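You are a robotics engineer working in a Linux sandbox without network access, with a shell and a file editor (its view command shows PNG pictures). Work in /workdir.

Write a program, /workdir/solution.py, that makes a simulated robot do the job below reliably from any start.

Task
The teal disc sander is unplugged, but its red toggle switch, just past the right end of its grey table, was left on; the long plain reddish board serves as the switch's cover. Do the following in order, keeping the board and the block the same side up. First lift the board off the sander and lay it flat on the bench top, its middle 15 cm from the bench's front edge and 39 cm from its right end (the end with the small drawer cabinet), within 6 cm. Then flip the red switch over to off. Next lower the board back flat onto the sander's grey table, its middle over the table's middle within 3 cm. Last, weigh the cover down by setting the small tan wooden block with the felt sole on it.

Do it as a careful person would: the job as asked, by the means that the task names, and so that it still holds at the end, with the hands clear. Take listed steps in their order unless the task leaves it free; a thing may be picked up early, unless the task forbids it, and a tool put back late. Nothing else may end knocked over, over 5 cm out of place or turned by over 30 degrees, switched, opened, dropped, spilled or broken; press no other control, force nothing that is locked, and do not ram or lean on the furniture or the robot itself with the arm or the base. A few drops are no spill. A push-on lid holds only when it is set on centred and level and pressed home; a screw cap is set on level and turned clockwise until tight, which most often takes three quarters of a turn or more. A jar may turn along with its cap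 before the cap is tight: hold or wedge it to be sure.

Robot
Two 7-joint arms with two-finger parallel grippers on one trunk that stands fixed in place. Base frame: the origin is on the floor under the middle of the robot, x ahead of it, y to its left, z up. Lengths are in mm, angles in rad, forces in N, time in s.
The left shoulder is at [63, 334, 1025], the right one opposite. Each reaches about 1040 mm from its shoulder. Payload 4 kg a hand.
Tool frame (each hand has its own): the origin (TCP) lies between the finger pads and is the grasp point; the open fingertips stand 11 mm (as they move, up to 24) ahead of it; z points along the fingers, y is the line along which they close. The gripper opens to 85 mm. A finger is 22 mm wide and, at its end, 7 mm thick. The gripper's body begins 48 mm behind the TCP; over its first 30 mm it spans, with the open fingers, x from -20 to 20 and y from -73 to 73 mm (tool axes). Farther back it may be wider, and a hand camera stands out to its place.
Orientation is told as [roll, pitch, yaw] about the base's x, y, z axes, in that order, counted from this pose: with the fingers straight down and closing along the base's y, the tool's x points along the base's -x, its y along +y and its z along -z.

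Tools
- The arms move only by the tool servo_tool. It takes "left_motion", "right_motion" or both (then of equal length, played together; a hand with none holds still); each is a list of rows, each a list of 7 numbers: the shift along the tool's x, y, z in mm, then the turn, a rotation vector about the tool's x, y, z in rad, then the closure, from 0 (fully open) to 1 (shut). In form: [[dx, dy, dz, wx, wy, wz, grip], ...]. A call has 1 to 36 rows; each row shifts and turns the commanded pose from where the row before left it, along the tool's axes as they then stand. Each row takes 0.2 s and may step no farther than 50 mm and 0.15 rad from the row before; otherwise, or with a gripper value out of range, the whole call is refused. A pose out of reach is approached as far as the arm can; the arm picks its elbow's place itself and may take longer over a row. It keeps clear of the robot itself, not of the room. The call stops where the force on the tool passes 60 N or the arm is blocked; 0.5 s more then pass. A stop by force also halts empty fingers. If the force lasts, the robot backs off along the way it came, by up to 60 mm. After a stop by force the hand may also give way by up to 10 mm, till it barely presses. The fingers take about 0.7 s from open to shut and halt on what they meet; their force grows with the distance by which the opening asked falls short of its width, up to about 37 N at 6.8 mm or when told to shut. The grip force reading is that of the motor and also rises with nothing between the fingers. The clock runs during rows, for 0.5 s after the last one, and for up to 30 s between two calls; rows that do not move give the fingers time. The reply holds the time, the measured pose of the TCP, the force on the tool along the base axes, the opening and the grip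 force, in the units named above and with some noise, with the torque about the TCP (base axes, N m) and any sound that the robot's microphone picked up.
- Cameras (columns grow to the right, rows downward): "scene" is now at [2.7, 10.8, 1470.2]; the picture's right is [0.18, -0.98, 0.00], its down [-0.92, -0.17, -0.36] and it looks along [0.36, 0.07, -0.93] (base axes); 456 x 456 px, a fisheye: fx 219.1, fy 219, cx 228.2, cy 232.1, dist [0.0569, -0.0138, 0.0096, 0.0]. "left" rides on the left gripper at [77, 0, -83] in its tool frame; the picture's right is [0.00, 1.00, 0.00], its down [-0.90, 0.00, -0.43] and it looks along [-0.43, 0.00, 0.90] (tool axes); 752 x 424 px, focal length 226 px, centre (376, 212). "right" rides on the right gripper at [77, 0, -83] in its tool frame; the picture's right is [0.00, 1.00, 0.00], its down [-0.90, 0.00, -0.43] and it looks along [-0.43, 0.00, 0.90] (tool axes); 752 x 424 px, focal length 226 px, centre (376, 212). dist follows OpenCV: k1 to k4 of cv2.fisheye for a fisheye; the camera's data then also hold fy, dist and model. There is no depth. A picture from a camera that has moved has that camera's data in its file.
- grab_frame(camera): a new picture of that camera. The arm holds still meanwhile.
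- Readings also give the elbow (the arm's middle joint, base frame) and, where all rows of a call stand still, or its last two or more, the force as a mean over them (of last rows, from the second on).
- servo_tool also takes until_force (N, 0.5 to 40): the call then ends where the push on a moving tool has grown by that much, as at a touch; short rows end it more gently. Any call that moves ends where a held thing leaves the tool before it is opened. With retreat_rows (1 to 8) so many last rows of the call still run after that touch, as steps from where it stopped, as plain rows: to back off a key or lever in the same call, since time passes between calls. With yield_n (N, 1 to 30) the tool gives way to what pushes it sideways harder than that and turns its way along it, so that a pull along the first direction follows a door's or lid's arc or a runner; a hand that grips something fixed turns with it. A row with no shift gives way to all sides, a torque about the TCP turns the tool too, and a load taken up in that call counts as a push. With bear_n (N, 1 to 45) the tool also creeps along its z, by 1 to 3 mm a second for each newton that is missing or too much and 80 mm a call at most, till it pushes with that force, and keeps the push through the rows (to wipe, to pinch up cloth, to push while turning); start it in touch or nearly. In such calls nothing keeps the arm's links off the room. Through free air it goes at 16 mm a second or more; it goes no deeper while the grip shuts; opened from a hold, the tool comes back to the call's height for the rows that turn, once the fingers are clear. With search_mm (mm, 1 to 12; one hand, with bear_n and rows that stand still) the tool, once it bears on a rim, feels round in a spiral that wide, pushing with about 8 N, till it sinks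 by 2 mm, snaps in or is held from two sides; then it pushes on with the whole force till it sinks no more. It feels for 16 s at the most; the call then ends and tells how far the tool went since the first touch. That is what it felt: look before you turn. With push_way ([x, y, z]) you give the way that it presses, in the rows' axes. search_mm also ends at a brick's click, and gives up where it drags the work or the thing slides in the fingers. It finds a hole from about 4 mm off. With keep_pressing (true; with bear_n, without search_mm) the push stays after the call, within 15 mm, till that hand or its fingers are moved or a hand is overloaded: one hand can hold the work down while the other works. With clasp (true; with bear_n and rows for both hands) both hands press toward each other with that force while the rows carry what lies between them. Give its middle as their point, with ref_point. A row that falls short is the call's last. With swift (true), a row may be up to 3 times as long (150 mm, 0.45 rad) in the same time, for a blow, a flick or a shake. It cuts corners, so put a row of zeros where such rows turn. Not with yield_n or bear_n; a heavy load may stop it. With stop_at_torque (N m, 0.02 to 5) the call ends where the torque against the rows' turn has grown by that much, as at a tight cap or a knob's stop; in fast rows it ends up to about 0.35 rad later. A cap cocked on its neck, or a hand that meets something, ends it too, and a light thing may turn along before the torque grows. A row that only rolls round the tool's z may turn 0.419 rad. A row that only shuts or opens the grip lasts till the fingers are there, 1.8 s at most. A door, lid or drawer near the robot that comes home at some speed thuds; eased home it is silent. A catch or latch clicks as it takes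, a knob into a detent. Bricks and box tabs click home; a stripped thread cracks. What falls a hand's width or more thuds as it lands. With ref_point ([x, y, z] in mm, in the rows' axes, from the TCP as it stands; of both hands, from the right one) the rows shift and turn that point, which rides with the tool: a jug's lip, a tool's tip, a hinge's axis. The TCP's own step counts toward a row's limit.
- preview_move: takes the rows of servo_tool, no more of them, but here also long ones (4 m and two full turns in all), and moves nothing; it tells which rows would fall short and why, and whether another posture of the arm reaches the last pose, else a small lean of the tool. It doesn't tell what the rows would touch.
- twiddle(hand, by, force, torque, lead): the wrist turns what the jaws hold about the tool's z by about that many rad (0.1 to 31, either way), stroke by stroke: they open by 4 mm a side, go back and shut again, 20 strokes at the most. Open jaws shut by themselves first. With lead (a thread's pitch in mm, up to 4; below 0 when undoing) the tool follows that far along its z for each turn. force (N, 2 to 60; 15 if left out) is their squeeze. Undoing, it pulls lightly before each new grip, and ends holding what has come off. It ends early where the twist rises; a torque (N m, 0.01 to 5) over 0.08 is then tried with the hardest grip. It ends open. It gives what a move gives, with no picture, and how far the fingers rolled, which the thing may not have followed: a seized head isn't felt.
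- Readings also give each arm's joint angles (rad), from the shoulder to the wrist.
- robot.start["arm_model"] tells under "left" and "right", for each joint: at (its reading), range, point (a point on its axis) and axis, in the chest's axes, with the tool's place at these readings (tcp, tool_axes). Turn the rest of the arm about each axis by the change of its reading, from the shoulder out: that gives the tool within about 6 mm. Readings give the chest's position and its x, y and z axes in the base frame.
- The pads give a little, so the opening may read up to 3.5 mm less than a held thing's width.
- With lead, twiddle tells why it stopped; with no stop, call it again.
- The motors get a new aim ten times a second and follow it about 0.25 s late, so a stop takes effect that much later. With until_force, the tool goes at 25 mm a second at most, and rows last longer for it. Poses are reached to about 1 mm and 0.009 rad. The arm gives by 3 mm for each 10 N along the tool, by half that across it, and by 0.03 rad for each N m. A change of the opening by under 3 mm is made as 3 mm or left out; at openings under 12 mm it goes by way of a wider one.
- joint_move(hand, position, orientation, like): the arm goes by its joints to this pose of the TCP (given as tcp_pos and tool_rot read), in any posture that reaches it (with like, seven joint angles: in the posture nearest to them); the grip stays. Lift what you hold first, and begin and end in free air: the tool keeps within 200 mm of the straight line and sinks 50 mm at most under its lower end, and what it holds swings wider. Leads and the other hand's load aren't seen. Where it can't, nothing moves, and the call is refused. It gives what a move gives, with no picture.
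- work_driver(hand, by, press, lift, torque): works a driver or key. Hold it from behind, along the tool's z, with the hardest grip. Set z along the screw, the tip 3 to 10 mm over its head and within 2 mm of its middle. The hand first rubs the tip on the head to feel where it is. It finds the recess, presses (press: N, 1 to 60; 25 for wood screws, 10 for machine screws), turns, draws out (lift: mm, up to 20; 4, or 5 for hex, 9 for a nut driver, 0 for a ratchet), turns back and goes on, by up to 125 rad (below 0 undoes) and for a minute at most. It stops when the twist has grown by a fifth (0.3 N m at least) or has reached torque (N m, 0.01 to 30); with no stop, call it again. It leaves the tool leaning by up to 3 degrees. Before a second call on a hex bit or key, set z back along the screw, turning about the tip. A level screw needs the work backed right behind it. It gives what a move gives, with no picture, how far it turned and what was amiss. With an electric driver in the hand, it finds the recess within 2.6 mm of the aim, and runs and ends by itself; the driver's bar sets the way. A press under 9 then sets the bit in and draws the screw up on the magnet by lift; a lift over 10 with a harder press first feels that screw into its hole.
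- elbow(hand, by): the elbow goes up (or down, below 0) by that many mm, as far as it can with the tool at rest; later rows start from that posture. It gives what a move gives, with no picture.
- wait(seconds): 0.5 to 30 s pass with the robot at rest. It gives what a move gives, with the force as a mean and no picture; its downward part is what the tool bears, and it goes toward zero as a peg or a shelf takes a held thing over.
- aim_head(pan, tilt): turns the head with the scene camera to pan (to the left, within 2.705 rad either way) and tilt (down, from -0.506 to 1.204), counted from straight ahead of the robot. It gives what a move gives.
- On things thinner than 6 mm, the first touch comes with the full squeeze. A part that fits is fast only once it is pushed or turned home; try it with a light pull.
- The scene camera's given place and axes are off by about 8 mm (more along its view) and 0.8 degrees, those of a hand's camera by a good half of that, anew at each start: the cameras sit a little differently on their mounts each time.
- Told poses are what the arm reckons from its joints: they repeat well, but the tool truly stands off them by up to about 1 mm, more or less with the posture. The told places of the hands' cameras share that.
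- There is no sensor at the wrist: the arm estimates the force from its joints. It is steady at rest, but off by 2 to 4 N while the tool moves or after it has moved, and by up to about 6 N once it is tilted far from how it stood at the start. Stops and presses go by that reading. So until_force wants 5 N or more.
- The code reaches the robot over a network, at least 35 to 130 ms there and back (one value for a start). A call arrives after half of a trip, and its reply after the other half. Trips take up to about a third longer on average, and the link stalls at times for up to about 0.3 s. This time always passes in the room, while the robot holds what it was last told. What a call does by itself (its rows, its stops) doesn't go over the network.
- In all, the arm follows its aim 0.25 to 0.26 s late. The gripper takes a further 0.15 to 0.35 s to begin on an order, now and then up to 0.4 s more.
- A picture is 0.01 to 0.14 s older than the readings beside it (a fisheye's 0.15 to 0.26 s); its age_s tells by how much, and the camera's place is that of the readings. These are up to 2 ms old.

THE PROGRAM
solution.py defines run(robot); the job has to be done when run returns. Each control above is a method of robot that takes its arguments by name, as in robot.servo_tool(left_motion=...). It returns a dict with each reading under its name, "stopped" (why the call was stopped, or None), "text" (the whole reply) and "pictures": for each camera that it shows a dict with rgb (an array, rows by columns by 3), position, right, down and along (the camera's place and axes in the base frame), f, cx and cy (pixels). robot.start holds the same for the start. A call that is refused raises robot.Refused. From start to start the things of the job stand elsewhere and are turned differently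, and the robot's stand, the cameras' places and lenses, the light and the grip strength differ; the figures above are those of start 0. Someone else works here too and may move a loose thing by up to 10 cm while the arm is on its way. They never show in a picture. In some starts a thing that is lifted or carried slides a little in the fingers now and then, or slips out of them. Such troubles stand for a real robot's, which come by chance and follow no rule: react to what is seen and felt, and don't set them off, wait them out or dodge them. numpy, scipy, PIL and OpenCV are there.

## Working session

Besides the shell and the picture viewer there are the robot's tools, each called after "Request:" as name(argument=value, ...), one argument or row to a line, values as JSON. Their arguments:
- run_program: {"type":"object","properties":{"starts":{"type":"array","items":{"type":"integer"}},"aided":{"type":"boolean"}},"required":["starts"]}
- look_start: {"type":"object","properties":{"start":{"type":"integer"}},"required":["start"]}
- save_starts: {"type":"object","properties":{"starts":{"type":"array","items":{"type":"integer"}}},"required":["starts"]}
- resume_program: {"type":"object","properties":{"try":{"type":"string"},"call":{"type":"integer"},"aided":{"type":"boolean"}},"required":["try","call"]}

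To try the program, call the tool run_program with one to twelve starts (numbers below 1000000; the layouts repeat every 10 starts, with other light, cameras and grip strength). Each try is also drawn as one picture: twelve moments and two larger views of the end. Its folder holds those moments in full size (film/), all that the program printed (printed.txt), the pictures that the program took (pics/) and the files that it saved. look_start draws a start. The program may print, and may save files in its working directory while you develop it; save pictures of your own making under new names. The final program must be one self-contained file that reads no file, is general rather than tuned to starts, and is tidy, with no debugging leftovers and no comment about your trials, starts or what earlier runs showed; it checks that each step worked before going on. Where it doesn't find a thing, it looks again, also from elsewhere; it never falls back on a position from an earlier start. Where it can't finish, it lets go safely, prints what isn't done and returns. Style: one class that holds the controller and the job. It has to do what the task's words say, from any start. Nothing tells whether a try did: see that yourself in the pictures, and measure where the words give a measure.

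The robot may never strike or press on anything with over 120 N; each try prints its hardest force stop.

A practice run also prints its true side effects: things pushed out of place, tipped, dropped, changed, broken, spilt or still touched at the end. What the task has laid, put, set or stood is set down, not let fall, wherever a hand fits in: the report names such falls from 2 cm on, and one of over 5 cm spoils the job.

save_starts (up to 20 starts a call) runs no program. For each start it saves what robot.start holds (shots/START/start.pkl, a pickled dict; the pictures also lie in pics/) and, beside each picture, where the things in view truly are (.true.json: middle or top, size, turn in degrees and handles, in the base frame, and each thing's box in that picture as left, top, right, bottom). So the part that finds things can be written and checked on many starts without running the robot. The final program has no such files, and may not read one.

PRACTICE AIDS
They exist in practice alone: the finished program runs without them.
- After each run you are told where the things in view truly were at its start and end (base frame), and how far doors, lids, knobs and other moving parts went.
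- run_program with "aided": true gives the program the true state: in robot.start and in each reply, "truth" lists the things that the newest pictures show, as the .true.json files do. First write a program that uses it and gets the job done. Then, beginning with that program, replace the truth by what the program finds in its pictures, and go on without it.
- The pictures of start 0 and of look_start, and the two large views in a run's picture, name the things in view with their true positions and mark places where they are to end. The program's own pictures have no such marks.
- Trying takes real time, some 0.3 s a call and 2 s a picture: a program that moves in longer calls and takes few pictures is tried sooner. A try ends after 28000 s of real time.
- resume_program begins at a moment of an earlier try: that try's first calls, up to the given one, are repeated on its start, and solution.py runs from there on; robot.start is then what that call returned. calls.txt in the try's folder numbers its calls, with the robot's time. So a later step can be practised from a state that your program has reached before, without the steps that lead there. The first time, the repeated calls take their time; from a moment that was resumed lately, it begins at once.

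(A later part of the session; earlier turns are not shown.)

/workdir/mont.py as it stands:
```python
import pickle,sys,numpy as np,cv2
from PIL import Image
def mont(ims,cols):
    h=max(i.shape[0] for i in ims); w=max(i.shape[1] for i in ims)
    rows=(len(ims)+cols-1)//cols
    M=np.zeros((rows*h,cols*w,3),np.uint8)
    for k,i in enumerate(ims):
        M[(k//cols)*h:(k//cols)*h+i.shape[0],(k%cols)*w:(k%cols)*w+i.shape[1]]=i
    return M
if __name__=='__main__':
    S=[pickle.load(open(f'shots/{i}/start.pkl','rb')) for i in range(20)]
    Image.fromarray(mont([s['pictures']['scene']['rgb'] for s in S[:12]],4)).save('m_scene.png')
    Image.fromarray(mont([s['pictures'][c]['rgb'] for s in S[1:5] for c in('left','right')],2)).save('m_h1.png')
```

```bash
cd /workdir && ls && wc -l *.py && cat src.py
```

```text
aided1.py
body.py
cm.py
col.py
data.py
geo.py
lg.sh
lib0.py
m.py
m_h1.png
m_scene.png
mont.py
pics
runs
sh.py
shots
solution.py
src.py
start0
t1.py
tab.py
v.png
  165 aided1.py
   31 body.py
   16 cm.py
   24 col.py
   18 data.py
   37 geo.py
   37 lib0.py
    5 m.py
   13 mont.py
   12 sh.py
  165 solution.py
  451 src.py
   30 t1.py
   10 tab.py
 1014 total
"""Uncover the sander's switch, flip it to off, put the cover back and weigh it down.

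Poses are 4 x 4 matrices in the base frame, in mm.  The sander's own frame has its origin in the
middle of the table's top, x toward the disc, y to the left and z up.
"""

import itertools
from types import SimpleNamespace

import cv2
import numpy as np
from numpy.linalg import inv, norm
from scipy import ndimage
from scipy.spatial.transform import Rotation

SIDES = {"left": 1, "right": -1}
TRIES = 7

# The hand: tool axes with the fingers down, the camera's mount and the fingers.
DOWN = np.diag([-1.0, 1.0, -1.0])
CAMERA_AT = (77.0, 0.0, -83.0)
CAMERA_AXES = np.array([[0.0, 1.0, 0.0], [-0.9027, 0.0, -0.4303], [-0.4303, 0.0, 0.9027]]).T
CAMERA_LEAN = 0.445
OPEN = 85.0
TIP_AHEAD = ([0.0, 42.0, 60.0, 72.0, 85.0], [24.0, 22.4, 19.2, 15.7, 11.0])
PAD_OUTLINE = [(11, 50, -6), (11, 50, 11), (11, 42.6, 11), (-11, 42.6, 11), (-11, 42.6, -20)]

# The things: half sizes of the body and of its coloured part, and that part's middle.
BOARD = SimpleNamespace(name="board", half=np.array([30.0, 160.0, 6.0]),
                        shown=np.array([30.0, 160.0, 6.0]), middle=(0.0, 0.0, 0.0))
BLOCK = SimpleNamespace(name="block", half=np.array([32.5, 22.5, 14.0]),
                        shown=np.array([32.0, 22.0, 11.5]), middle=(0.0, 0.0, 2.0))
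TABLE = SimpleNamespace(name="table", half=np.array([53.0, 95.0, 0.0]),
                        shown=np.array([53.0, 95.0, 2.0]), middle=(3.0, 0.0, -2.0))

# The sander in its own frame.  Boxes are corner pairs, drums are (from x, to x, radius).
TABLE_HEIGHT = 130.0
SWITCH_PIVOT = np.array([30.0, -122.0, -70.0])
KNOB_HEIGHT = -38.0
TABLE_BOX = ((-52, -97, -130), (58, 97, -1))
SWITCH_BOX = ((-18, -168, -130), (78, -95, -68))
LEVER_BOX = ((5, -133, -70), (56, -111, -26))
FOOT_BOX = ((-20, -108, -130), (275, 108, -100))
BACK_WALL = ((280, -900, -130), (600, 900, 600))
DRUMS = ((56, 88, 85), (88, 250, 72))
DRUM_AXIS_HEIGHT = 5.0

# The board's place on the bench, from the front edge and from the right end.
ASIDE = (150.0, 390.0)
USUAL_BENCH_HEIGHT = 880.0

# How far a fit may shift and turn a thing, along and about its own axes.
FLAT = (40, 40, 0, 0, 0, 0.3)
FREE = (40, 40, 40, 0.3, 0.3, 0.3)

EDGE_SIDES = np.array([s for s in itertools.product((-1, 0, 1), repeat=3) if s.count(0) == 1])
EDGE_AXES = 1 - np.abs(EDGE_SIDES)


def turn(x=0.0, y=0.0, z=0.0):
    """Return the rotation about the fixed x, y and z axes, in that order."""
    return Rotation.from_euler("xyz", [x, y, z]).as_matrix()


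def pose(at=(0.0, 0.0, 0.0), axes=None):
    matrix = np.eye(4)
    matrix[:3, 3] = at
    if axes is not None:
        matrix[:3, :3] = axes
    return matrix


def moved(poses, points):
    """Return the points (n by 3) carried by one pose, or by each of several."""
    return np.asarray(points, float) @ np.swapaxes(poses[..., :3, :3], -1, -2) + poses[..., None, :3, 3]


def raised(frame, by):
    return pose((0, 0, by)) @ frame


def backed(tool, by):
    return tool @ pose((0, 0, -by))


def heading(frame):
    return np.arctan2(frame[1, 0], frame[0, 0])


def apart(one, other):
    """Return the distance and the angle between two poses."""
    angle = Rotation.from_matrix(one[:3, :3].T @ other[:3, :3]).magnitude()
    return norm(one[:3, 3] - other[:3, 3]), angle


def along(way, step, twist):
    """Return poses at most step mm and twist rad apart that lead through the poses of a way."""
    legs = [way[0][None]]
    for begin, end in zip(way, way[1:]):
        distance, angle = apart(begin, end)
        count = max(1, int(np.ceil(max(distance / step, angle / twist))))
        share = np.arange(1, count + 1)[:, None] / count
        spin = Rotation.from_matrix(begin[:3, :3].T @ end[:3, :3]).as_rotvec()
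        leg = np.tile(np.eye(4), (count, 1, 1))
        leg[:, :3, :3] = begin[:3, :3] @ Rotation.from_rotvec(share * spin).as_matrix()
        leg[:, :3, 3] = begin[:3, 3] + share * (end[:3, 3] - begin[:3, 3])
        legs.append(leg)
    return np.concatenate(legs)


def box_edges(half, count):
    """Return points along the twelve edges of a box round the origin."""
    shares = np.linspace(-1, 1, count)[:, None, None]
    return ((EDGE_SIDES + shares * EDGE_AXES) * half).reshape(-1, 3)


def outside_box(points, low, high):
    """Return how far points lie outside a box; below zero they are inside."""
    beyond = np.maximum(np.asarray(low) - points, points - np.asarray(high))
    return norm(np.maximum(beyond, 0), axis=-1) + np.minimum(beyond.max(axis=-1), 0)


def tip_ahead(opening):
    return np.interp(opening, *TIP_AHEAD)


def finger_parts(opening):
    """Return the corners of the pads and of their links in the tool frame."""
    gap, tip = opening / 2, tip_ahead(opening)
    pad = ((gap, tip), (gap + 7.5, tip), (gap + 14, tip - 38), (gap, tip - 38))
    link = ((gap, tip - 40), (gap + 30, tip - 46), (62 + opening / 8, -85), (5, -80))
    return [np.array([(x, side * y, z) for x in (-width, width) for y, z in outline])
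            for side in (-1, 1) for outline, width in ((pad, 11), (link, 20))]


def hand_points(opening):
    """Return points on the fingers, the camera and the wrist in the tool frame."""
    points = [np.linspace(part[i], part[j], 4) for part in finger_parts(opening)
              for i, j in ((0, 1), (1, 2), (4, 5), (5, 6), (1, 5), (2, 6))]
    points.append(box_edges(np.array([22.0, 24.0, 20.0]), 3) + (84, 0, -94))
    angles = np.linspace(0, 2 * np.pi, 12, endpoint=False)
    for z, radius in ((-78, 42), (-115, 48), (-160, 50), (-220, 50), (-310, 55)):
        points.append(np.c_[radius * np.cos(angles), radius * np.sin(angles), np.full(12, z)])
    return np.unique(np.concatenate(points).round(1), axis=0)


def opened(mask, size):
    """Return a mask without its specks and lines."""
    kernel = cv2.getStructuringElement(cv2.MORPH_ELLIPSE, (size, size))
    return cv2.morphologyEx(mask.astype(np.uint8), cv2.MORPH_OPEN, kernel).astype(bool)


class SanderJob:
    """The controller of both arms and the job that it does."""

    def __init__(self, robot):
        self.robot = robot
        self.state = robot.start
        self.opening = dict.fromkeys(SIDES, OPEN)
        self.hand = None
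        self.bench_tint = {}
        self.brightest = {}
        self.mount_error = {hand: np.zeros(3) for hand in SIDES}
        self.bench_height = USUAL_BENCH_HEIGHT
        self.corner = None
        self.sander = None
        self.seen = {}
        self.set_down_gently = set()
        self.failed_grips = []
        self.block_home = None
        self.holding = False
        self.arms = {}
        for hand, model in robot.start["arm_model"].items():
            joint = np.array(model["point"])
            shoulder = np.array([*joint[0, :2], joint[1, 2]]) + robot.start["chest position"]
            links = norm([joint[3] - joint[1], joint[5] - joint[3], model["tcp"] - joint[5]], axis=1)
            limits = np.array(model["range"])
            limits[[3, 5], 0] = 0.2
            self.arms[hand] = SimpleNamespace(shoulder=shoulder, links=links, limits=limits)

    # ----------------------------------------------------------------- pictures

    def look(self):
        picture = self.robot.grab_frame(camera=self.hand)["pictures"][self.hand]
        return self.develop(self.hand, picture)

    def develop(self, hand, picture):
        """Return a view: the camera's pose and the picture's colours relative to the bench top's."""
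        logs = np.log(cv2.GaussianBlur(picture["rgb"].astype(np.float32), (0, 0), 1.1) + 4)
        red, yellow, light = logs[..., 0] - logs[..., 1], logs[..., 1] - logs[..., 2], logs[..., 1]
        light = light - np.percentile(light, 90)
        view = SimpleNamespace(f=picture["f"], centre=np.array([picture["cx"], picture["cy"]]) - 0.5,
                               light=light, masks={}, rims={})
        tint = self.find_bench_tint(hand, np.stack([red, yellow], axis=-1)[light > -0.6][::5])
        view.red, view.yellow = red - tint[0], yellow - tint[1]
        opening = self.state[f"{hand}_grip_width"]
        if opening > OPEN - 1.5:
            self.brightest[hand] = np.maximum(self.brightest.get(hand, light), light)
            self.mount_error[hand] = self.find_mount_error(view, self.brightest[hand])
        error = pose(self.mount_error[hand])
        axes = np.c_[picture["right"], picture["down"], picture["along"]]
        view.eye = pose(picture["position"], Rotation.from_matrix(axes).as_matrix()) @ error

        mount = inv(pose(CAMERA_AT, CAMERA_AXES) @ error)
        blind = np.ones(light.shape, np.uint8)
        blind[1:-1, 1:-1] = 0
        for part in finger_parts(opening) + [box_edges(np.array([22.0, 36.0, 10.0]), 2) + (0, 0, -66)]:
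            outline = cv2.convexHull(self.pixels(view, moved(mount, part)).astype(np.int32))
            cv2.fillConvexPoly(blind, outline, 1)
        view.blind = cv2.dilate(blind, np.ones((9, 9), np.uint8)).astype(bool)
        return view

    def find_bench_tint(self, hand, tints):
        """Return the bench top's colour in this camera: the most common of the warm, bright ones."""
        tint = self.bench_tint.get(hand)
        if tint is None:
            bins = np.arange(-0.3, 0.9, 0.02)
            weights = np.exp(3 * np.clip(tints.sum(axis=1), -1, 1))
            counts = np.histogram2d(*tints.T, bins=(bins, bins), weights=weights)[0]
            peak = np.unravel_index(ndimage.gaussian_filter(counts, 1).argmax(), counts.shape)
            tint = bins[list(peak)] + 0.01
        for _ in range(3):
            alike = tints[norm(tints - tint, axis=1) < 0.07]
            if len(alike) > 1000:
                tint = np.median(alike, axis=0)
        self.bench_tint[hand] = tint
        return tint

    def find_mount_error(self, view, brightest):
        """Return how far the camera sits off its mount, from where the open finger pads show."""
        mount = inv(pose(CAMERA_AT, CAMERA_AXES))
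        points, outward = [], []
        for side in (-1, 1):
            corners = moved(mount, np.multiply(PAD_OUTLINE, (1, side, 1)))
            for begin, end in zip(corners, corners[1:]):
                run = np.diff(self.pixels(view, np.array([begin, end])), axis=0)[0]
                points.extend(np.linspace(begin, end, 8)[1:-1])
                outward.extend([side * np.array([-run[1], run[0]]) / norm(run)] * 6)
        error = np.zeros(3)
        for span, count in ((8.0, 17), (1.0, 9)):
            tried = error + np.array(list(itertools.product(np.linspace(-span, span, count), repeat=3)))
            spots = self.pixels(view, np.array(points) - tried[:, None])
            contrast = (self.sample(brightest, spots + np.array(outward))
                        - self.sample(brightest, spots - np.array(outward)))
            error = tried[np.tanh(2 * contrast).sum(axis=1).argmax()]
        return error

    @staticmethod
    def pixels(view, points):
        """Return where points in the camera's frame show in the picture."""
        return view.centre + view.f * points[..., :2] / np.maximum(points[..., 2:], 1.0)

    @staticmethod
    def sample(image, spots, beyond=0.0):
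        where = [spots[..., 1], spots[..., 0]]
        return ndimage.map_coordinates(np.asarray(image, np.float32), where, order=1, cval=beyond)

    @staticmethod
    def rays(view, spots):
        return np.c_[(spots - view.centre) / view.f, np.ones(len(spots))]

    def on_plane(self, view, spots, height):
        """Return the points at a height that the pixels show."""
        rays = self.rays(view, spots) @ view.eye[:3, :3].T
        rays[:, 2] = np.minimum(rays[:, 2], -0.01)
        return view.eye[:3, 3] + rays * (height - view.eye[2, 3]) / rays[:, 2:]

    def mask(self, view, name):
        """Return the pixels that have the colour of the named thing."""
        if name not in view.masks:
            red, yellow, light = view.red, view.yellow, view.light
            if name == "bench":
                mask = (np.hypot(red / 0.09, yellow / 0.12) < 1) & (light > -1.1)
            elif name == "board":
                mask = (red > 0.095) & (red < 0.32) & (np.abs(yellow) < 0.14) & (light > -2.0)
            elif name == "table":
                mask = (np.hypot(red + 0.13, yellow + 0.24) < 0.14) & (light > -1.2)
            elif name == "teal":
                mask = (red < -0.36) & (np.abs(yellow + 0.25) < 0.15) & (light > -2.0)
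            elif name == "knob":
                mask = (red > 0.62) & (light > -2.6)
            else:
                bare = ((np.hypot(red, yellow) < 0.06) & (light > -1.1)).astype(np.float32)
                bench = cv2.blur(bare * (red + yellow), (91, 91)) / (cv2.blur(bare, (91, 91)) + 0.02)
                mask = ((red + yellow - bench > 0.07) & (red > 0) & (red < 0.14)
                        & (yellow > 0.3 * red) & (yellow < 0.3) & (light > -1.8))
            view.masks[name] = opened(mask, 3 if name == "knob" else 5)
        return view.masks[name]

    def rim(self, view, name):
        """Return the pixels on the outlines of a colour, save where the fingers cut them."""
        if name not in view.rims:
            solid = ndimage.binary_fill_holes(self.mask(view, name))
            edge = solid & ~ndimage.binary_erosion(solid) & ~view.blind
            view.rims[name] = SimpleNamespace(spots=np.argwhere(edge)[:, ::-1].astype(float),
                                              distance=ndimage.distance_transform_edt(~edge))
        return view.rims[name]

    # ----------------------------------------------------------- finding things

    @staticmethod
    def silhouette(view, thing, frame):
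        """Return the edges that bound a thing in a view, and their lines for rays, in pixels."""
        local = inv(view.eye) @ frame @ pose(thing.middle)
        bounding = (EDGE_SIDES * inv(local)[:3, 3] > thing.shown).sum(axis=1) == 1
        middles = moved(local, EDGE_SIDES[bounding] * thing.shown)
        spans = (EDGE_AXES[bounding] * thing.shown) @ local[:3, :3].T
        lines = np.cross(middles, spans)
        lines *= (-view.f * np.sign(lines @ local[:3, 3]) / (norm(lines[:, :2], axis=1) + 1e-9))[:, None]
        return middles, spans, lines

    def fit(self, views, thing, guess, freedom, slack=12.0):
        """Return the pose, about slack mm from a guess at most, whose outline best fits the views."""
        directions = np.diag(freedom)[np.nonzero(freedom)]
        scales = [view.f / norm(view.eye[:3, 3] - guess[:3, 3]) for view in views]

        def placed(amounts):
            change = amounts @ directions
            return guess @ pose(change[:3], cv2.Rodrigues(change[3:])[0])

        def gaps(amounts, rays):
            frame = placed(amounts)
            return [(ray @ self.silhouette(view, thing, frame)[2].T).max(axis=1, initial=-1e3) + 0.5
                    for view, ray in zip(views, rays)]

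        amounts = np.zeros(len(directions))
        rays = [self.rays(view, self.rim(view, thing.name).spots) for view in views]
        rays = [ray[np.abs(gap) < 2.5 * slack * scale + 6]
                for ray, gap, scale in zip(rays, gaps(amounts, rays), scales)]
        for reach in np.geomspace(slack, 1.0, 12):
            gate = np.concatenate([np.full(len(ray), 2 + reach * scale) for ray, scale in zip(rays, scales)])
            gap = np.concatenate(gaps(amounts, rays))
            slopes = np.array([np.concatenate(gaps(amounts + nudge, rays)) - gap
                               for nudge in 1e-3 * np.eye(len(amounts))]) / 1e-3
            weighted = slopes * np.clip(1 - (gap / gate) ** 2, 0, None) ** 2
            stiffness = weighted @ slopes.T + 30 * np.eye(len(amounts))
            amounts = amounts - np.linalg.solve(stiffness, weighted @ gap + 30 * amounts)
        return placed(amounts)

    def support(self, views, thing, frame):
        """Return the share of a thing's outline, as far as it is in sight, that the views bear out."""
        hits = sighted = 0.0
        for view in views:
            middles, spans, _ = self.silhouette(view, thing, frame)
            points = middles[:, None] + np.linspace(-0.95, 0.95, 20)[:, None] * spans[:, None]
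            spots = self.pixels(view, points)
            lengths = norm(np.gradient(spots, axis=1), axis=-1)
            weights = lengths * (self.sample(view.blind, spots, 1.0) < 0.5) * (points[..., 2] > 20)
            close = 1.5 + 1.2 * view.f / np.maximum(points[..., 2], 20)
            hits += (weights * (self.sample(self.rim(view, thing.name).distance, spots, 99) < close)).sum()
            sighted += weights.sum()
        return hits / max(sighted, 80.0 * len(views))

    def search(self, view, name, half, height, round_about, radius, yaws, hidden=None):
        """Return the likeliest poses of a level rectangle of a colour, in a square round a point."""
        cell = 5.0 if half[1] > 100 else 3.0
        steps = np.arange(-radius, radius, cell)
        x, y = np.meshgrid(round_about[0] + steps, round_about[1] + steps)
        points = np.stack([x, y, np.full_like(x, height)], axis=-1)
        votes = np.where(self.mask(view, name), 1.0, -1.0)
        votes[view.blind if hidden is None else view.blind | hidden] = 0
        votes = self.sample(votes, self.pixels(view, moved(inv(view.eye), points)))
        size = int(norm(half[:2]) / cell) + 5
        x, y = np.meshgrid(*[np.arange(-size, size + 1) * cell] * 2)
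        scores = []
        for yaw in yaws:
            cos, sin = np.cos(yaw), np.sin(yaw)
            beyond = np.maximum(np.abs(x * cos + y * sin) - half[0], np.abs(y * cos - x * sin) - half[1])
            inside, ring = beyond < 0, (beyond > cell) & (beyond < 4 * cell)
            kernel = inside / inside.sum() - 0.7 * ring / ring.sum()
            scores.append(cv2.filter2D(votes, -1, kernel, borderType=cv2.BORDER_CONSTANT))
        best, which = np.max(scores, axis=0), np.argmax(scores, axis=0)
        peaks = np.argwhere((best == ndimage.maximum_filter(best, 15)) & (best > 0.3))
        peaks = sorted(map(tuple, peaks), key=lambda peak: -best[peak])[:3]
        return [pose(points[peak], turn(z=yaws[which[peak]])) for peak in peaks]

    def bench_edges(self, view):
        """Return the bench's direction from front to back, and its outline's points in those axes."""
        labels, count = ndimage.label(self.mask(view, "bench"))
        if count == 0:
            return None, np.empty((0, 2))
        top = labels == 1 + np.bincount(labels.ravel())[1:].argmax()
        top = ndimage.binary_fill_holes(top)
        edge = top & ~ndimage.binary_erosion(top) & ~view.blind
        points = self.on_plane(view, np.argwhere(edge)[:, ::-1], self.bench_height)[:, :2]
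        points = points[norm(points - view.eye[:2, 3], axis=1) < 900]
        if len(points) < 200:
            return None, points

        def straightness(yaw):
            depths = points @ (np.cos(yaw), np.sin(yaw))
            counts = np.histogram(depths, np.arange(-1500, 1500, 2))[0].astype(float)
            return ndimage.gaussian_filter1d(counts, 1).max()

        yaw = max(np.arange(-1.3, 1.3, 0.003), key=straightness)
        return yaw, points @ turn(z=yaw)[:2, :2]

    def find_corner(self, view):
        """Return the pose of the bench's front right corner, or None."""
        yaw, points = self.bench_edges(view)
        if yaw is None:
            return None

        def first_line(values, least):
            values = np.sort(values)
            crowd = np.searchsorted(values, values + 8) - np.arange(len(values))
            if not np.any(crowd >= least):
                return None
            first = values[np.argmax(crowd >= least)]
            return np.median(values[(values >= first) & (values < first + 14)])

        front = first_line(points[:, 0], 120)
        right = first_line(points[:, 1], 35)
        if front is None or right is None or np.sum(points[:, 1] < right - 25) > 25:
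            return None
        return pose(axes=turn(z=yaw)) @ pose((front, right, self.bench_height))

    def spot_sander(self, view):
        """Return the sander's rough pose and the size of its teal body in a view, or None."""
        yaw, _ = self.bench_edges(view)
        teal = np.argwhere(self.mask(view, "teal") & ~view.blind)[:, ::-1]
        if yaw is None or len(teal) < 600:
            return None
        body = np.median(self.on_plane(view, teal, self.bench_height + TABLE_HEIGHT), axis=0)
        return pose(body, turn(z=yaw)) @ pose((-120, 0, 0)), len(teal)

    def find_table(self, view, yaw):
        """Return the pose of the sander's table near where it is thought to be, or None."""
        height = self.bench_height + TABLE_HEIGHT
        guesses = self.search(view, "table", TABLE.shown, height, self.sander[:2, 3], 260, [yaw],
                              hidden=self.mask(view, "board"))
        fits = [self.fit([view], TABLE, guess @ pose((-TABLE.middle[0], 0, 0)), (20, 20, 0, 0, 0, 0), 5)
                for guess in guesses]
        fits = [fit for fit in fits if self.support([view], TABLE, fit) > 0.3
                and self.shows(view, "teal", moved(fit, box_edges(np.array([30, 20, 0]), 3) + (140, 0, 65)))]
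        return max(fits, key=lambda fit: self.support([view], TABLE, fit), default=None)

    def shows(self, view, name, points):
        """Tell whether most of the points have a colour in a view."""
        return self.sample(self.mask(view, name), self.pixels(view, moved(inv(view.eye), points))).mean() > 0.5

    def find_knob(self, view):
        """Return the switch's red knob in the sander's frame, or None."""
        labels, count = ndimage.label(self.mask(view, "knob") & ~view.blind)
        blobs = [np.argwhere(labels == label)[:, ::-1] for label in range(1, count + 1)]
        for blob in sorted(blobs, key=len, reverse=True):
            middle = self.on_plane(view, blob.mean(axis=0)[None], self.sander[2, 3] + KNOB_HEIGHT)
            knob = moved(inv(self.sander), middle)[0]
            if len(blob) > 20 and np.all(np.abs(knob - SWITCH_PIVOT)[:2] < (28, 12)):
                return knob
        return None
```

```bash
cd /workdir && cat aided1.py && cat data.py && cat t1.py && cat sh.py && cat lg.sh
```

```text
import numpy as np, cv2, pickle
from scipy.spatial.transform import Rotation as Rot
DOWN=np.diag([-1.,1.,-1.])
def pose(p=(0,0,0),R=np.eye(3)):
    T=np.eye(4);T[:3,:3]=R;T[:3,3]=p;return T
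def turn(x=0.,y=0.,z=0.): return Rot.from_euler('xyz',[x,y,z]).as_matrix()
def tool(p,yaw,lean=0.): return pose(p,turn(0,lean,yaw)@DOWN)
def raised(T,h): return pose((0,0,h))@T
inv=np.linalg.inv
class X:
    def __init__(s,robot):
        s.r=robot; s.st=robot.start; s.grip={'left':0.,'right':0.}; s.n=0; s.truth={}
        s.note(robot.start)
    def note(s,r):
        for t in r.get('truth') or []: s.truth[t['name']]=t
        for l in r['text'].split('\n'):
            if 'sound' in l or 'click' in l or 'thud' in l or 'heard' in l: print('   SOUND',l)
        return r
    def tcp(s,h): return pose(s.st[h+'_tcp_pos'],turn(*s.st[h+'_tool_rot'])@DOWN)
    def joints(s,h,T):
        m=s.r.start['arm_model'][h]; P=np.array(m['point']); sg=1 if h=='left' else -1
        a,b,c=np.linalg.norm([P[3]-P[1],P[5]-P[3],m['tcp']-P[5]],axis=1)
        sh=np.array([P[0][0],P[0][1],P[1][2]])+s.r.start['chest position']
        w=T[:3,3]-c*T[:3,2]-sh; d=np.linalg.norm(w)
        az=np.arctan2(w[1],w[0])
        j4=np.arccos(np.clip((d*d-a*a-b*b)/(2*a*b),-1,1))
        j2=np.arccos(w[2]/d)-np.arctan2(b*np.sin(j4),a+b*np.cos(j4))
        F=turn(0,j2+j4,az); z=F.T@T[:3,2]
        j5=np.arctan2(z[1],z[0]); j6=np.arccos(z[2])
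        y=(F@turn(0,j6,j5)).T@-T[:3,1]
        j7=np.arctan2(-y[0],y[1])
        return np.array([-sg*az,j2,0,j4,sg*j5,j6,sg*j7])
    def margin(s,h,Ts):
        Q=np.array([s.joints(h,T) for T in Ts]); Q=np.unwrap(Q,axis=0)
        rg=np.array(s.r.start['arm_model'][h]['range']); rg[3,0]=0.3; rg[5,0]=0.2
        return np.minimum(Q-rg[:,0],rg[:,1]-Q).min()
    def rows(s,h,way,step,twist):
        A=s.tcp(h); out=[]
        for B in way:
            w=Rot.from_matrix(A[:3,:3].T@B[:3,:3]).as_rotvec(); d=B[:3,3]-A[:3,3]
            n=max(1,int(np.ceil(max(np.linalg.norm(d)/step,np.linalg.norm(w)/twist))))
            R=A[:3,:3]
            for i in range(n):
                out.append([*map(float,R.T@d/n),*map(float,w/n),s.grip[h]]); R=R@Rot.from_rotvec(w/n).as_matrix()
            A=B
        return out
    def rep(s,tag,h,T):
        A=s.tcp(h)
        print(f"{s.st['clock']:6.1f}",tag,h,np.round(T[:3,3]),'e',np.round(A[:3,3]-T[:3,3],1),round(Rot.from_matrix(A[:3,:3]@T[:3,:3].T).magnitude(),3),'F',s.st[h+'_wrist_force'],'w',s.st[h+'_grip_width'],'j',np.round(s.st[h+'_joint angles'],2),'plan',np.round(s.joints(h,T),2),(s.st['stopped'] or '')[:70])
    def go(s,h,*way,step=40,twist=.13,**k):
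        rows=s.rows(h,way,step,twist)
        for i in range(0,len(rows),36):
            s.st=s.note(s.r.servo_tool(**{h+'_motion':rows[i:i+36]},**k))
            if s.st['stopped']: break
        s.rep('go',h,way[-1])
        if 'left the tool' in (s.st['stopped'] or ''):
            s.shot(h,'lost'); s.r.wait(seconds=1); s.shot(h,'lost2'); raise StopIteration
    def fly(s,h,T):
        try:
            s.st=s.note(s.r.joint_move(hand=h,position=T[:3,3].tolist(),orientation=Rot.from_matrix(T[:3,:3]@DOWN).as_euler('xyz').tolist(),like=s.joints(h,T).tolist()))
        except s.r.Refused as e: print('REFUSED',e)
        s.rep('fly',h,T)
    def setgrip(s,h,g):
        s.grip[h]=g
        s.st=s.note(s.r.servo_tool(**{h+'_motion':[[0,0,0,0,0,0,g]]*2}))
        print('   grip',g,s.st[h+'_grip_width'],s.st[h+'_grip_force'],s.st[h+'_wrist_force'])
    def shot(s,c,tag):
        r=s.note(s.r.grab_frame(camera=c)); p=r['pictures'][c]
        pickle.dump(dict(pic=p,truth=dict(s.truth),cam=c,tag=tag,st={k:v for k,v in r.items() if k not in('pictures',)}),open(f'shot_{s.n:02d}_{tag}.pkl','wb'))
        s.n+=1
        print('   shot',tag,[(k[:11],s.truth[k]['centre'],s.truth[k].get('yaw'),s.truth[k].get('tilt'),s.truth[k].get('now')) for k in('plain mahogany board','felt polishing block','sander switch') if k in s.truth])
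    def thing(s,n):
        t=s.truth[n]; return pose(t.get('centre',t.get('top')),turn(0,0,np.radians(t['yaw'])))
    def eye(s,p,yaw,pitch=0.):
        T=tool((0,0,0),yaw+np.pi,0.444+pitch); T[:3,3]=np.array(p)-T[:3,:3]@[77,0,-83]; return T
def run(robot):
    try: job(robot)
    except StopIteration: print('LOST')
def job(robot):
    x=X(robot); pi=np.pi
    park={'left':x.eye((340,380,1350),0,.3),'right':x.eye((340,-380,1350),0,.3)}
    S=x.thing('sander table'); th=np.radians(x.truth['sander table']['yaw'])
    for h in (('left','right') if th<=0 else ('right','left')): x.fly(h,park[h])
    x.st=robot.aim_head(pan=0.,tilt=.75)
    x.shot('left','park');x.shot('right','park');x.shot('scene','park')
    at=lambda u,v,z:(S@[u,v,z-1010,1])[:3]
    h='left' if th>0.3 else 'right'
    V1=x.eye(at(-60,-120,1330),th)
    x.fly(h,V1); x.shot(h,'over')
    B=x.thing('plain mahogany board')
    if B[:3,0]@S[:3,0]<0: B=B@pose(R=turn(z=pi))
    G=tool((0,-108,-6+1.5+19.5),pi/2)
    x.go(h,x.eye(at(-40,-170,1250),th)); x.go(h,S@tool((-40,-170,110),pi/2))
    x.go(h,raised(B@G,50)); x.shot(h,'hover')
    B=x.thing('plain mahogany board')
    if B[:3,0]@S[:3,0]<0: B=B@pose(R=turn(z=pi))
    x.go(h,raised(B@G,20)); x.go(h,B@G,step=5,until_force=8); x.shot(h,'atgrip')
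    x.setgrip(h,1.0); x.shot(h,'gripped')
    Bl=inv(S)@B
    x.go(h,S@pose((-6,0,5))@Bl@G,S@pose((-5,Bl[1,3],31))@G,step=8); x.shot(h,'lifted')
    goal=S@pose((-10,-260,-124),turn(z=-1.05))
    x.go(h,S@pose((-20,-200,31))@G,S@pose((-20,-260,31),turn(z=-.3))@G,raised(goal,155)@G,raised(goal,25)@G,step=25,twist=.08); x.shot(h,'low')
    x.go(h,raised(goal,-6)@G,step=3,until_force=7)
    x.setgrip(h,0.0); x.shot(h,'released')
    x.go(h,raised(goal@G,120)); x.shot(h,'above')
    x.go(h,raised(goal@G,270))
    x.fly(h,V1); x.shot(h,'over2')
    V2=x.eye(at(-20,-130,1230),th)
    x.go(h,V2); x.shot(h,'near')
    x.setgrip(h,1.0)
    def K(u,z): 
        T=S@tool((u,-122,z-1010),pi/2,-0.2); return T@pose((0,0,-24))
    x.go(h,K(0,1070)); x.shot(h,'sw_hi')
    x.go(h,K(70,1020)); x.shot(h,'sw_hover')
    x.go(h,K(70,966),step=5,until_force=8)
    for u in (56,46,38):
        x.go(h,K(u,966),step=4); print('      ',x.truth.get('sander switch',{}).get('now'))
    x.go(h,K(45,970),K(45,1020)); x.shot(h,'sw_done')
    x.setgrip(h,0.0)
    x.go(h,K(0,1070))
    x.go(h,V2); x.shot(h,'near2')
    x.go(h,x.eye(at(-20,-260,1280),th)); x.shot(h,'board2')
    def bd():
        B=x.thing('plain mahogany board')
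        return B@pose(R=turn(z=pi)) if B[:3,0]@goal[:3,0]<0 else B
    B=bd()
    x.go(h,raised(B@G,200)); x.go(h,raised(B@G,70)); x.shot(h,'hover2'); B=bd()
    x.go(h,raised(B@G,20)); x.go(h,B@G,step=5,until_force=8)
    x.setgrip(h,1.0); x.shot(h,'gripped2')
    x.go(h,raised(B@G,20),step=8); x.shot(h,'lifted2')
    x.go(h,raised(goal,155)@G,S@pose((-20,-260,31),turn(z=-.3))@G,S@pose((-20,-200,31))@G,S@pose((0,0,31))@G,step=25,twist=.08); x.shot(h,'low2')
    x.go(h,S@pose((0,0,0))@G,step=3,until_force=7)
    x.setgrip(h,0.0)
    x.go(h,S@pose((0,0,55))@G,S@tool((-40,-170,110),pi/2))
    x.fly(h,V1); x.shot(h,'over3')
    k='right' if th<-0.3 else 'left'
    if k!=h: x.fly(h,park[h])
    x.fly(k,x.eye(at(-60,300,1330),th,.1)); x.shot(k,'blk_far')
    L=x.thing('felt polishing block')
    sh=np.array([63,334 if k=='left' else -334]); az=np.arctan2(*(L[:2,3]-sh)[::-1])
    x.fly(k,x.eye(L[:3,3]+[0,0,400],az)); 
    x.go(k,x.eye(L[:3,3]+[0,0,260],az)); x.shot(k,'blk_near')
    L=x.thing('felt polishing block'); B=x.thing('plain mahogany board')
    opts=[]
    for yaw in (0,pi,pi/2,-pi/2):
        for lean in (0,.3,.5,-.3,-.5):
            Gk=tool((0,0,-14+8+22),yaw,lean)
            for py in (0,.4,-.4,pi,pi+.4,pi-.4):
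                if abs(py)>1 and lean<.25: continue
                P=pose(B[:3,3]+[0,0,20],turn(z=th+py-yaw))
                m=x.margin(k,[raised(L@Gk,80),L@Gk,raised(L@Gk,165),raised(P@Gk,25),P@Gk,raised(P@Gk,60)])
                opts.append((min(m,.35)-.1*abs(lean)-.03*abs(np.sin(py))-.2*abs(np.sin(yaw)),m,yaw,lean,py,Gk,P))
    o=max(opts,key=lambda o:o[0]); print('block plan',o[:5]); Gk,P=o[5:]
    x.fly(k,raised(L@Gk,170)); x.setgrip(k,0.15 if abs(np.sin(o[2]))<.5 else 0)
    x.go(k,raised(L@Gk,70)); x.shot(k,'blk_hover'); L2=x.thing('felt polishing block')
    x.go(k,raised(L2@Gk,35)); x.go(k,L2@Gk,step=5,until_force=8)
    x.setgrip(k,1.0); x.shot(k,'blk_gripped')
    mid=pose(at(-60,190,1060),P[:3,:3])
    x.go(k,raised(L2@Gk,165),mid@Gk,raised(P@Gk,25),step=25,twist=.08); x.shot(k,'blk_low')
    x.go(k,raised(P@Gk,-6),step=3,until_force=6)
    x.setgrip(k,0.15 if abs(np.sin(o[2]))<.5 else 0)
    x.go(k,raised(P@Gk,60)); x.shot(k,'blk_done'); x.setgrip(k,0)
    x.go(k,pose(S[:3,:3]@[-80,0,130])@P@Gk)
    x.fly(k,x.eye(at(-100,40,1300),th,.1)); x.shot(k,'end')
    x.fly(k,park[k])
import pickle,glob,json,numpy as np,cv2
from scipy.spatial.transform import Rotation as Rot
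def pose(p=(0,0,0),R=np.eye(3)):
    T=np.eye(4);T[:3,:3]=R;T[:3,3]=p;return T
def turn(x=0.,y=0.,z=0.): return Rot.from_euler('xyz',[x,y,z]).as_matrix()
def tp(t): return pose(t.get('centre',t.get('top')),turn(z=np.radians(t.get('yaw',0))))
def proj(p,P):
    P=np.asarray(P,float)-p['position']; z=P@p['along']
    return np.stack([p['cx']+p['f']*(P@p['right'])/z,p['cy']+p['f']*(P@p['down'])/z],-1)
def ap(T,P): return np.asarray(P,float)@T[:3,:3].T+T[:3,3]
def start(i):
    s=pickle.load(open(f'shots/{i}/start.pkl','rb')); tr={}
    for f in glob.glob(f'shots/{i}/pics/*.true.json'):
        for t in json.load(open(f))['things']: tr[t['name']]=t
    return s,tr
def shots(pat,tag='*'):
    for f in sorted(glob.glob(f'runs/{pat}/shot_[0-9][0-9]_{tag}.pkl')+glob.glob(f'runs/{pat}/shot_[0-9][0-9][0-9]_{tag}.pkl')):
        d=pickle.load(open(f,'rb')); d['file']=f; yield d
from data import *
import src as S, time
from types import SimpleNamespace as NS
np.set_printoptions(precision=1,suppress=True,linewidth=200)
inv=np.linalg.inv
W={'sw_hi':0,'sw_hover':0,'sw_done':0,'gripped':60,'lifted':60,'low':60,'gripped2':60,'lifted2':60,'low2':60,'blk_gripped':45,'blk_low':45,'blk_hover':72,'blk_done':72}
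def d3(T,G):
    D=inv(T)@G; y=S.heading(D); y=(y+np.pi/2)%np.pi-np.pi/2
    return np.r_[D[:3,3],np.degrees(y),np.degrees(np.arccos(min(1,abs(D[2,2]))))]
for run in ('004_start7','005_start0','005_start1','005_start3','005_start17'):
    s,_=start(int(run.split('start')[1])); J=S.SanderJob(NS(start=s)); J.state=dict(s)
    for h in S.SIDES: J.develop(h,s['pictures'][h]); print(run,h,'start mount',J.mount_error[h],J.bench_tint[h]*100)
    for d in shots(run):
        h=d['cam']; tag=d['tag']
        if h=='scene' or tag not in('park','over','hover','atgrip','near','blk_far','blk_near','blk_hover','over2'): continue
        J.state[h+'_grip_width']=W.get(tag,85.2); v=J.develop(h,d['pic']); t=d['truth']; T=tp(t['sander table'])
        o=f'  {tag:9s}{h[0]} {J.mount_error[h]}'
        if tag=='park':
            r=J.spot_sander(v); o+=' rough '+(str(d3(T,r[0]))+str(r[1]) if r else 'None')
        if tag in('over','near'):
            c=J.find_corner(v); o+=' corner '+(str(d3(T,c)[[0,1,3]]) if c is not None else 'None')
            J.sander=T@pose((40,-30,0)); f=J.find_table(v,S.heading(c if c is not None else T)); o+=' table '+(str(d3(T,f)[:2])+'%.2f'%J.support([v],S.TABLE,f) if f is not None else 'None')
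            J.sander=T; o+=' knob '+str(J.find_knob(v))
        if tag in('over','hover','atgrip'):
            B=tp(t['plain mahogany board']); f=J.fit([v],S.BOARD,B@pose((3,4,0)),S.FREE); g=J.fit([v],S.BOARD,B@pose((3,4,0)),S.FLAT); o+=f' board {d3(B,f)} {d3(B,g)[[0,1,3]]} %.2f'%J.support([v],S.BOARD,g)
        if tag[:3]=='blk':
            B=tp(t['felt polishing block']); gs=J.search(v,'block',S.BLOCK.shown,900,(T@[0,300,0,1]),450,np.arange(0,np.pi,np.pi/12))
            for g in gs:
                g[2,3]=894; g=J.fit([v],S.BLOCK,g,S.FLAT,6); o+=f' blk {d3(B,g)[[0,1,3]]} %.2f'%J.support([v],S.BLOCK,g)
        print(o)
import sys,glob,pickle,numpy as np,cv2
from PIL import Image
from mont import mont
# usage: sh.py cols run:tag,tag ...
ims=[]
for a in sys.argv[2:]:
    r,tags=a.split(':')
    for t in tags.split(','):
        for f in sorted(glob.glob(f'runs/{r}*/shot_[0-9][0-9]_{t}.pkl')):
            d=pickle.load(open(f,'rb')); im=d['pic']['rgb'].copy()
            cv2.putText(im,f.split('/')[1]+' '+t,(5,15),0,.5,(255,255,0),1); ims.append(im)
Image.fromarray(mont(ims,int(sys.argv[1]))).save('v.png')
sed -e "s/('sander swit[^)]*)//; s/plan \[[^]]*\]//; s/'plain mahog', //; s/'felt polish', //; s/, None//g; s/\.0\b//g; s/  */ /g" $1/printed.txt | cut -c1-190
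```

```bash
cd /workdir && ls runs runs/005_start0 | head -80 && python3 sh.py 2 005_start0:over,near,hover,atgrip,gripped,above
```

```text
runs:
002_start1
003_start4
004_start7
005_start0
005_start1
005_start17
005_start3

runs/005_start0:
calls.txt
film
film.png
pics
printed.txt
shot_00_park.pkl
shot_01_park.pkl
shot_02_park.pkl
shot_03_over.pkl
shot_04_hover.pkl
shot_05_atgrip.pkl
shot_06_gripped.pkl
shot_07_lifted.pkl
shot_08_low.pkl
shot_09_released.pkl
shot_10_above.pkl
shot_11_over2.pkl
shot_12_near.pkl
shot_13_sw_hi.pkl
shot_14_sw_hover.pkl
shot_15_sw_done.pkl
shot_16_near2.pkl
shot_17_board2.pkl
shot_18_hover2.pkl
shot_19_gripped2.pkl
shot_20_lifted2.pkl
shot_21_low2.pkl
shot_22_over3.pkl
shot_23_blk_far.pkl
shot_24_blk_near.pkl
shot_25_blk_hover.pkl
shot_26_blk_gripped.pkl
shot_27_blk_low.pkl
shot_28_blk_done.pkl
shot_29_end.pkl
solution.py
```

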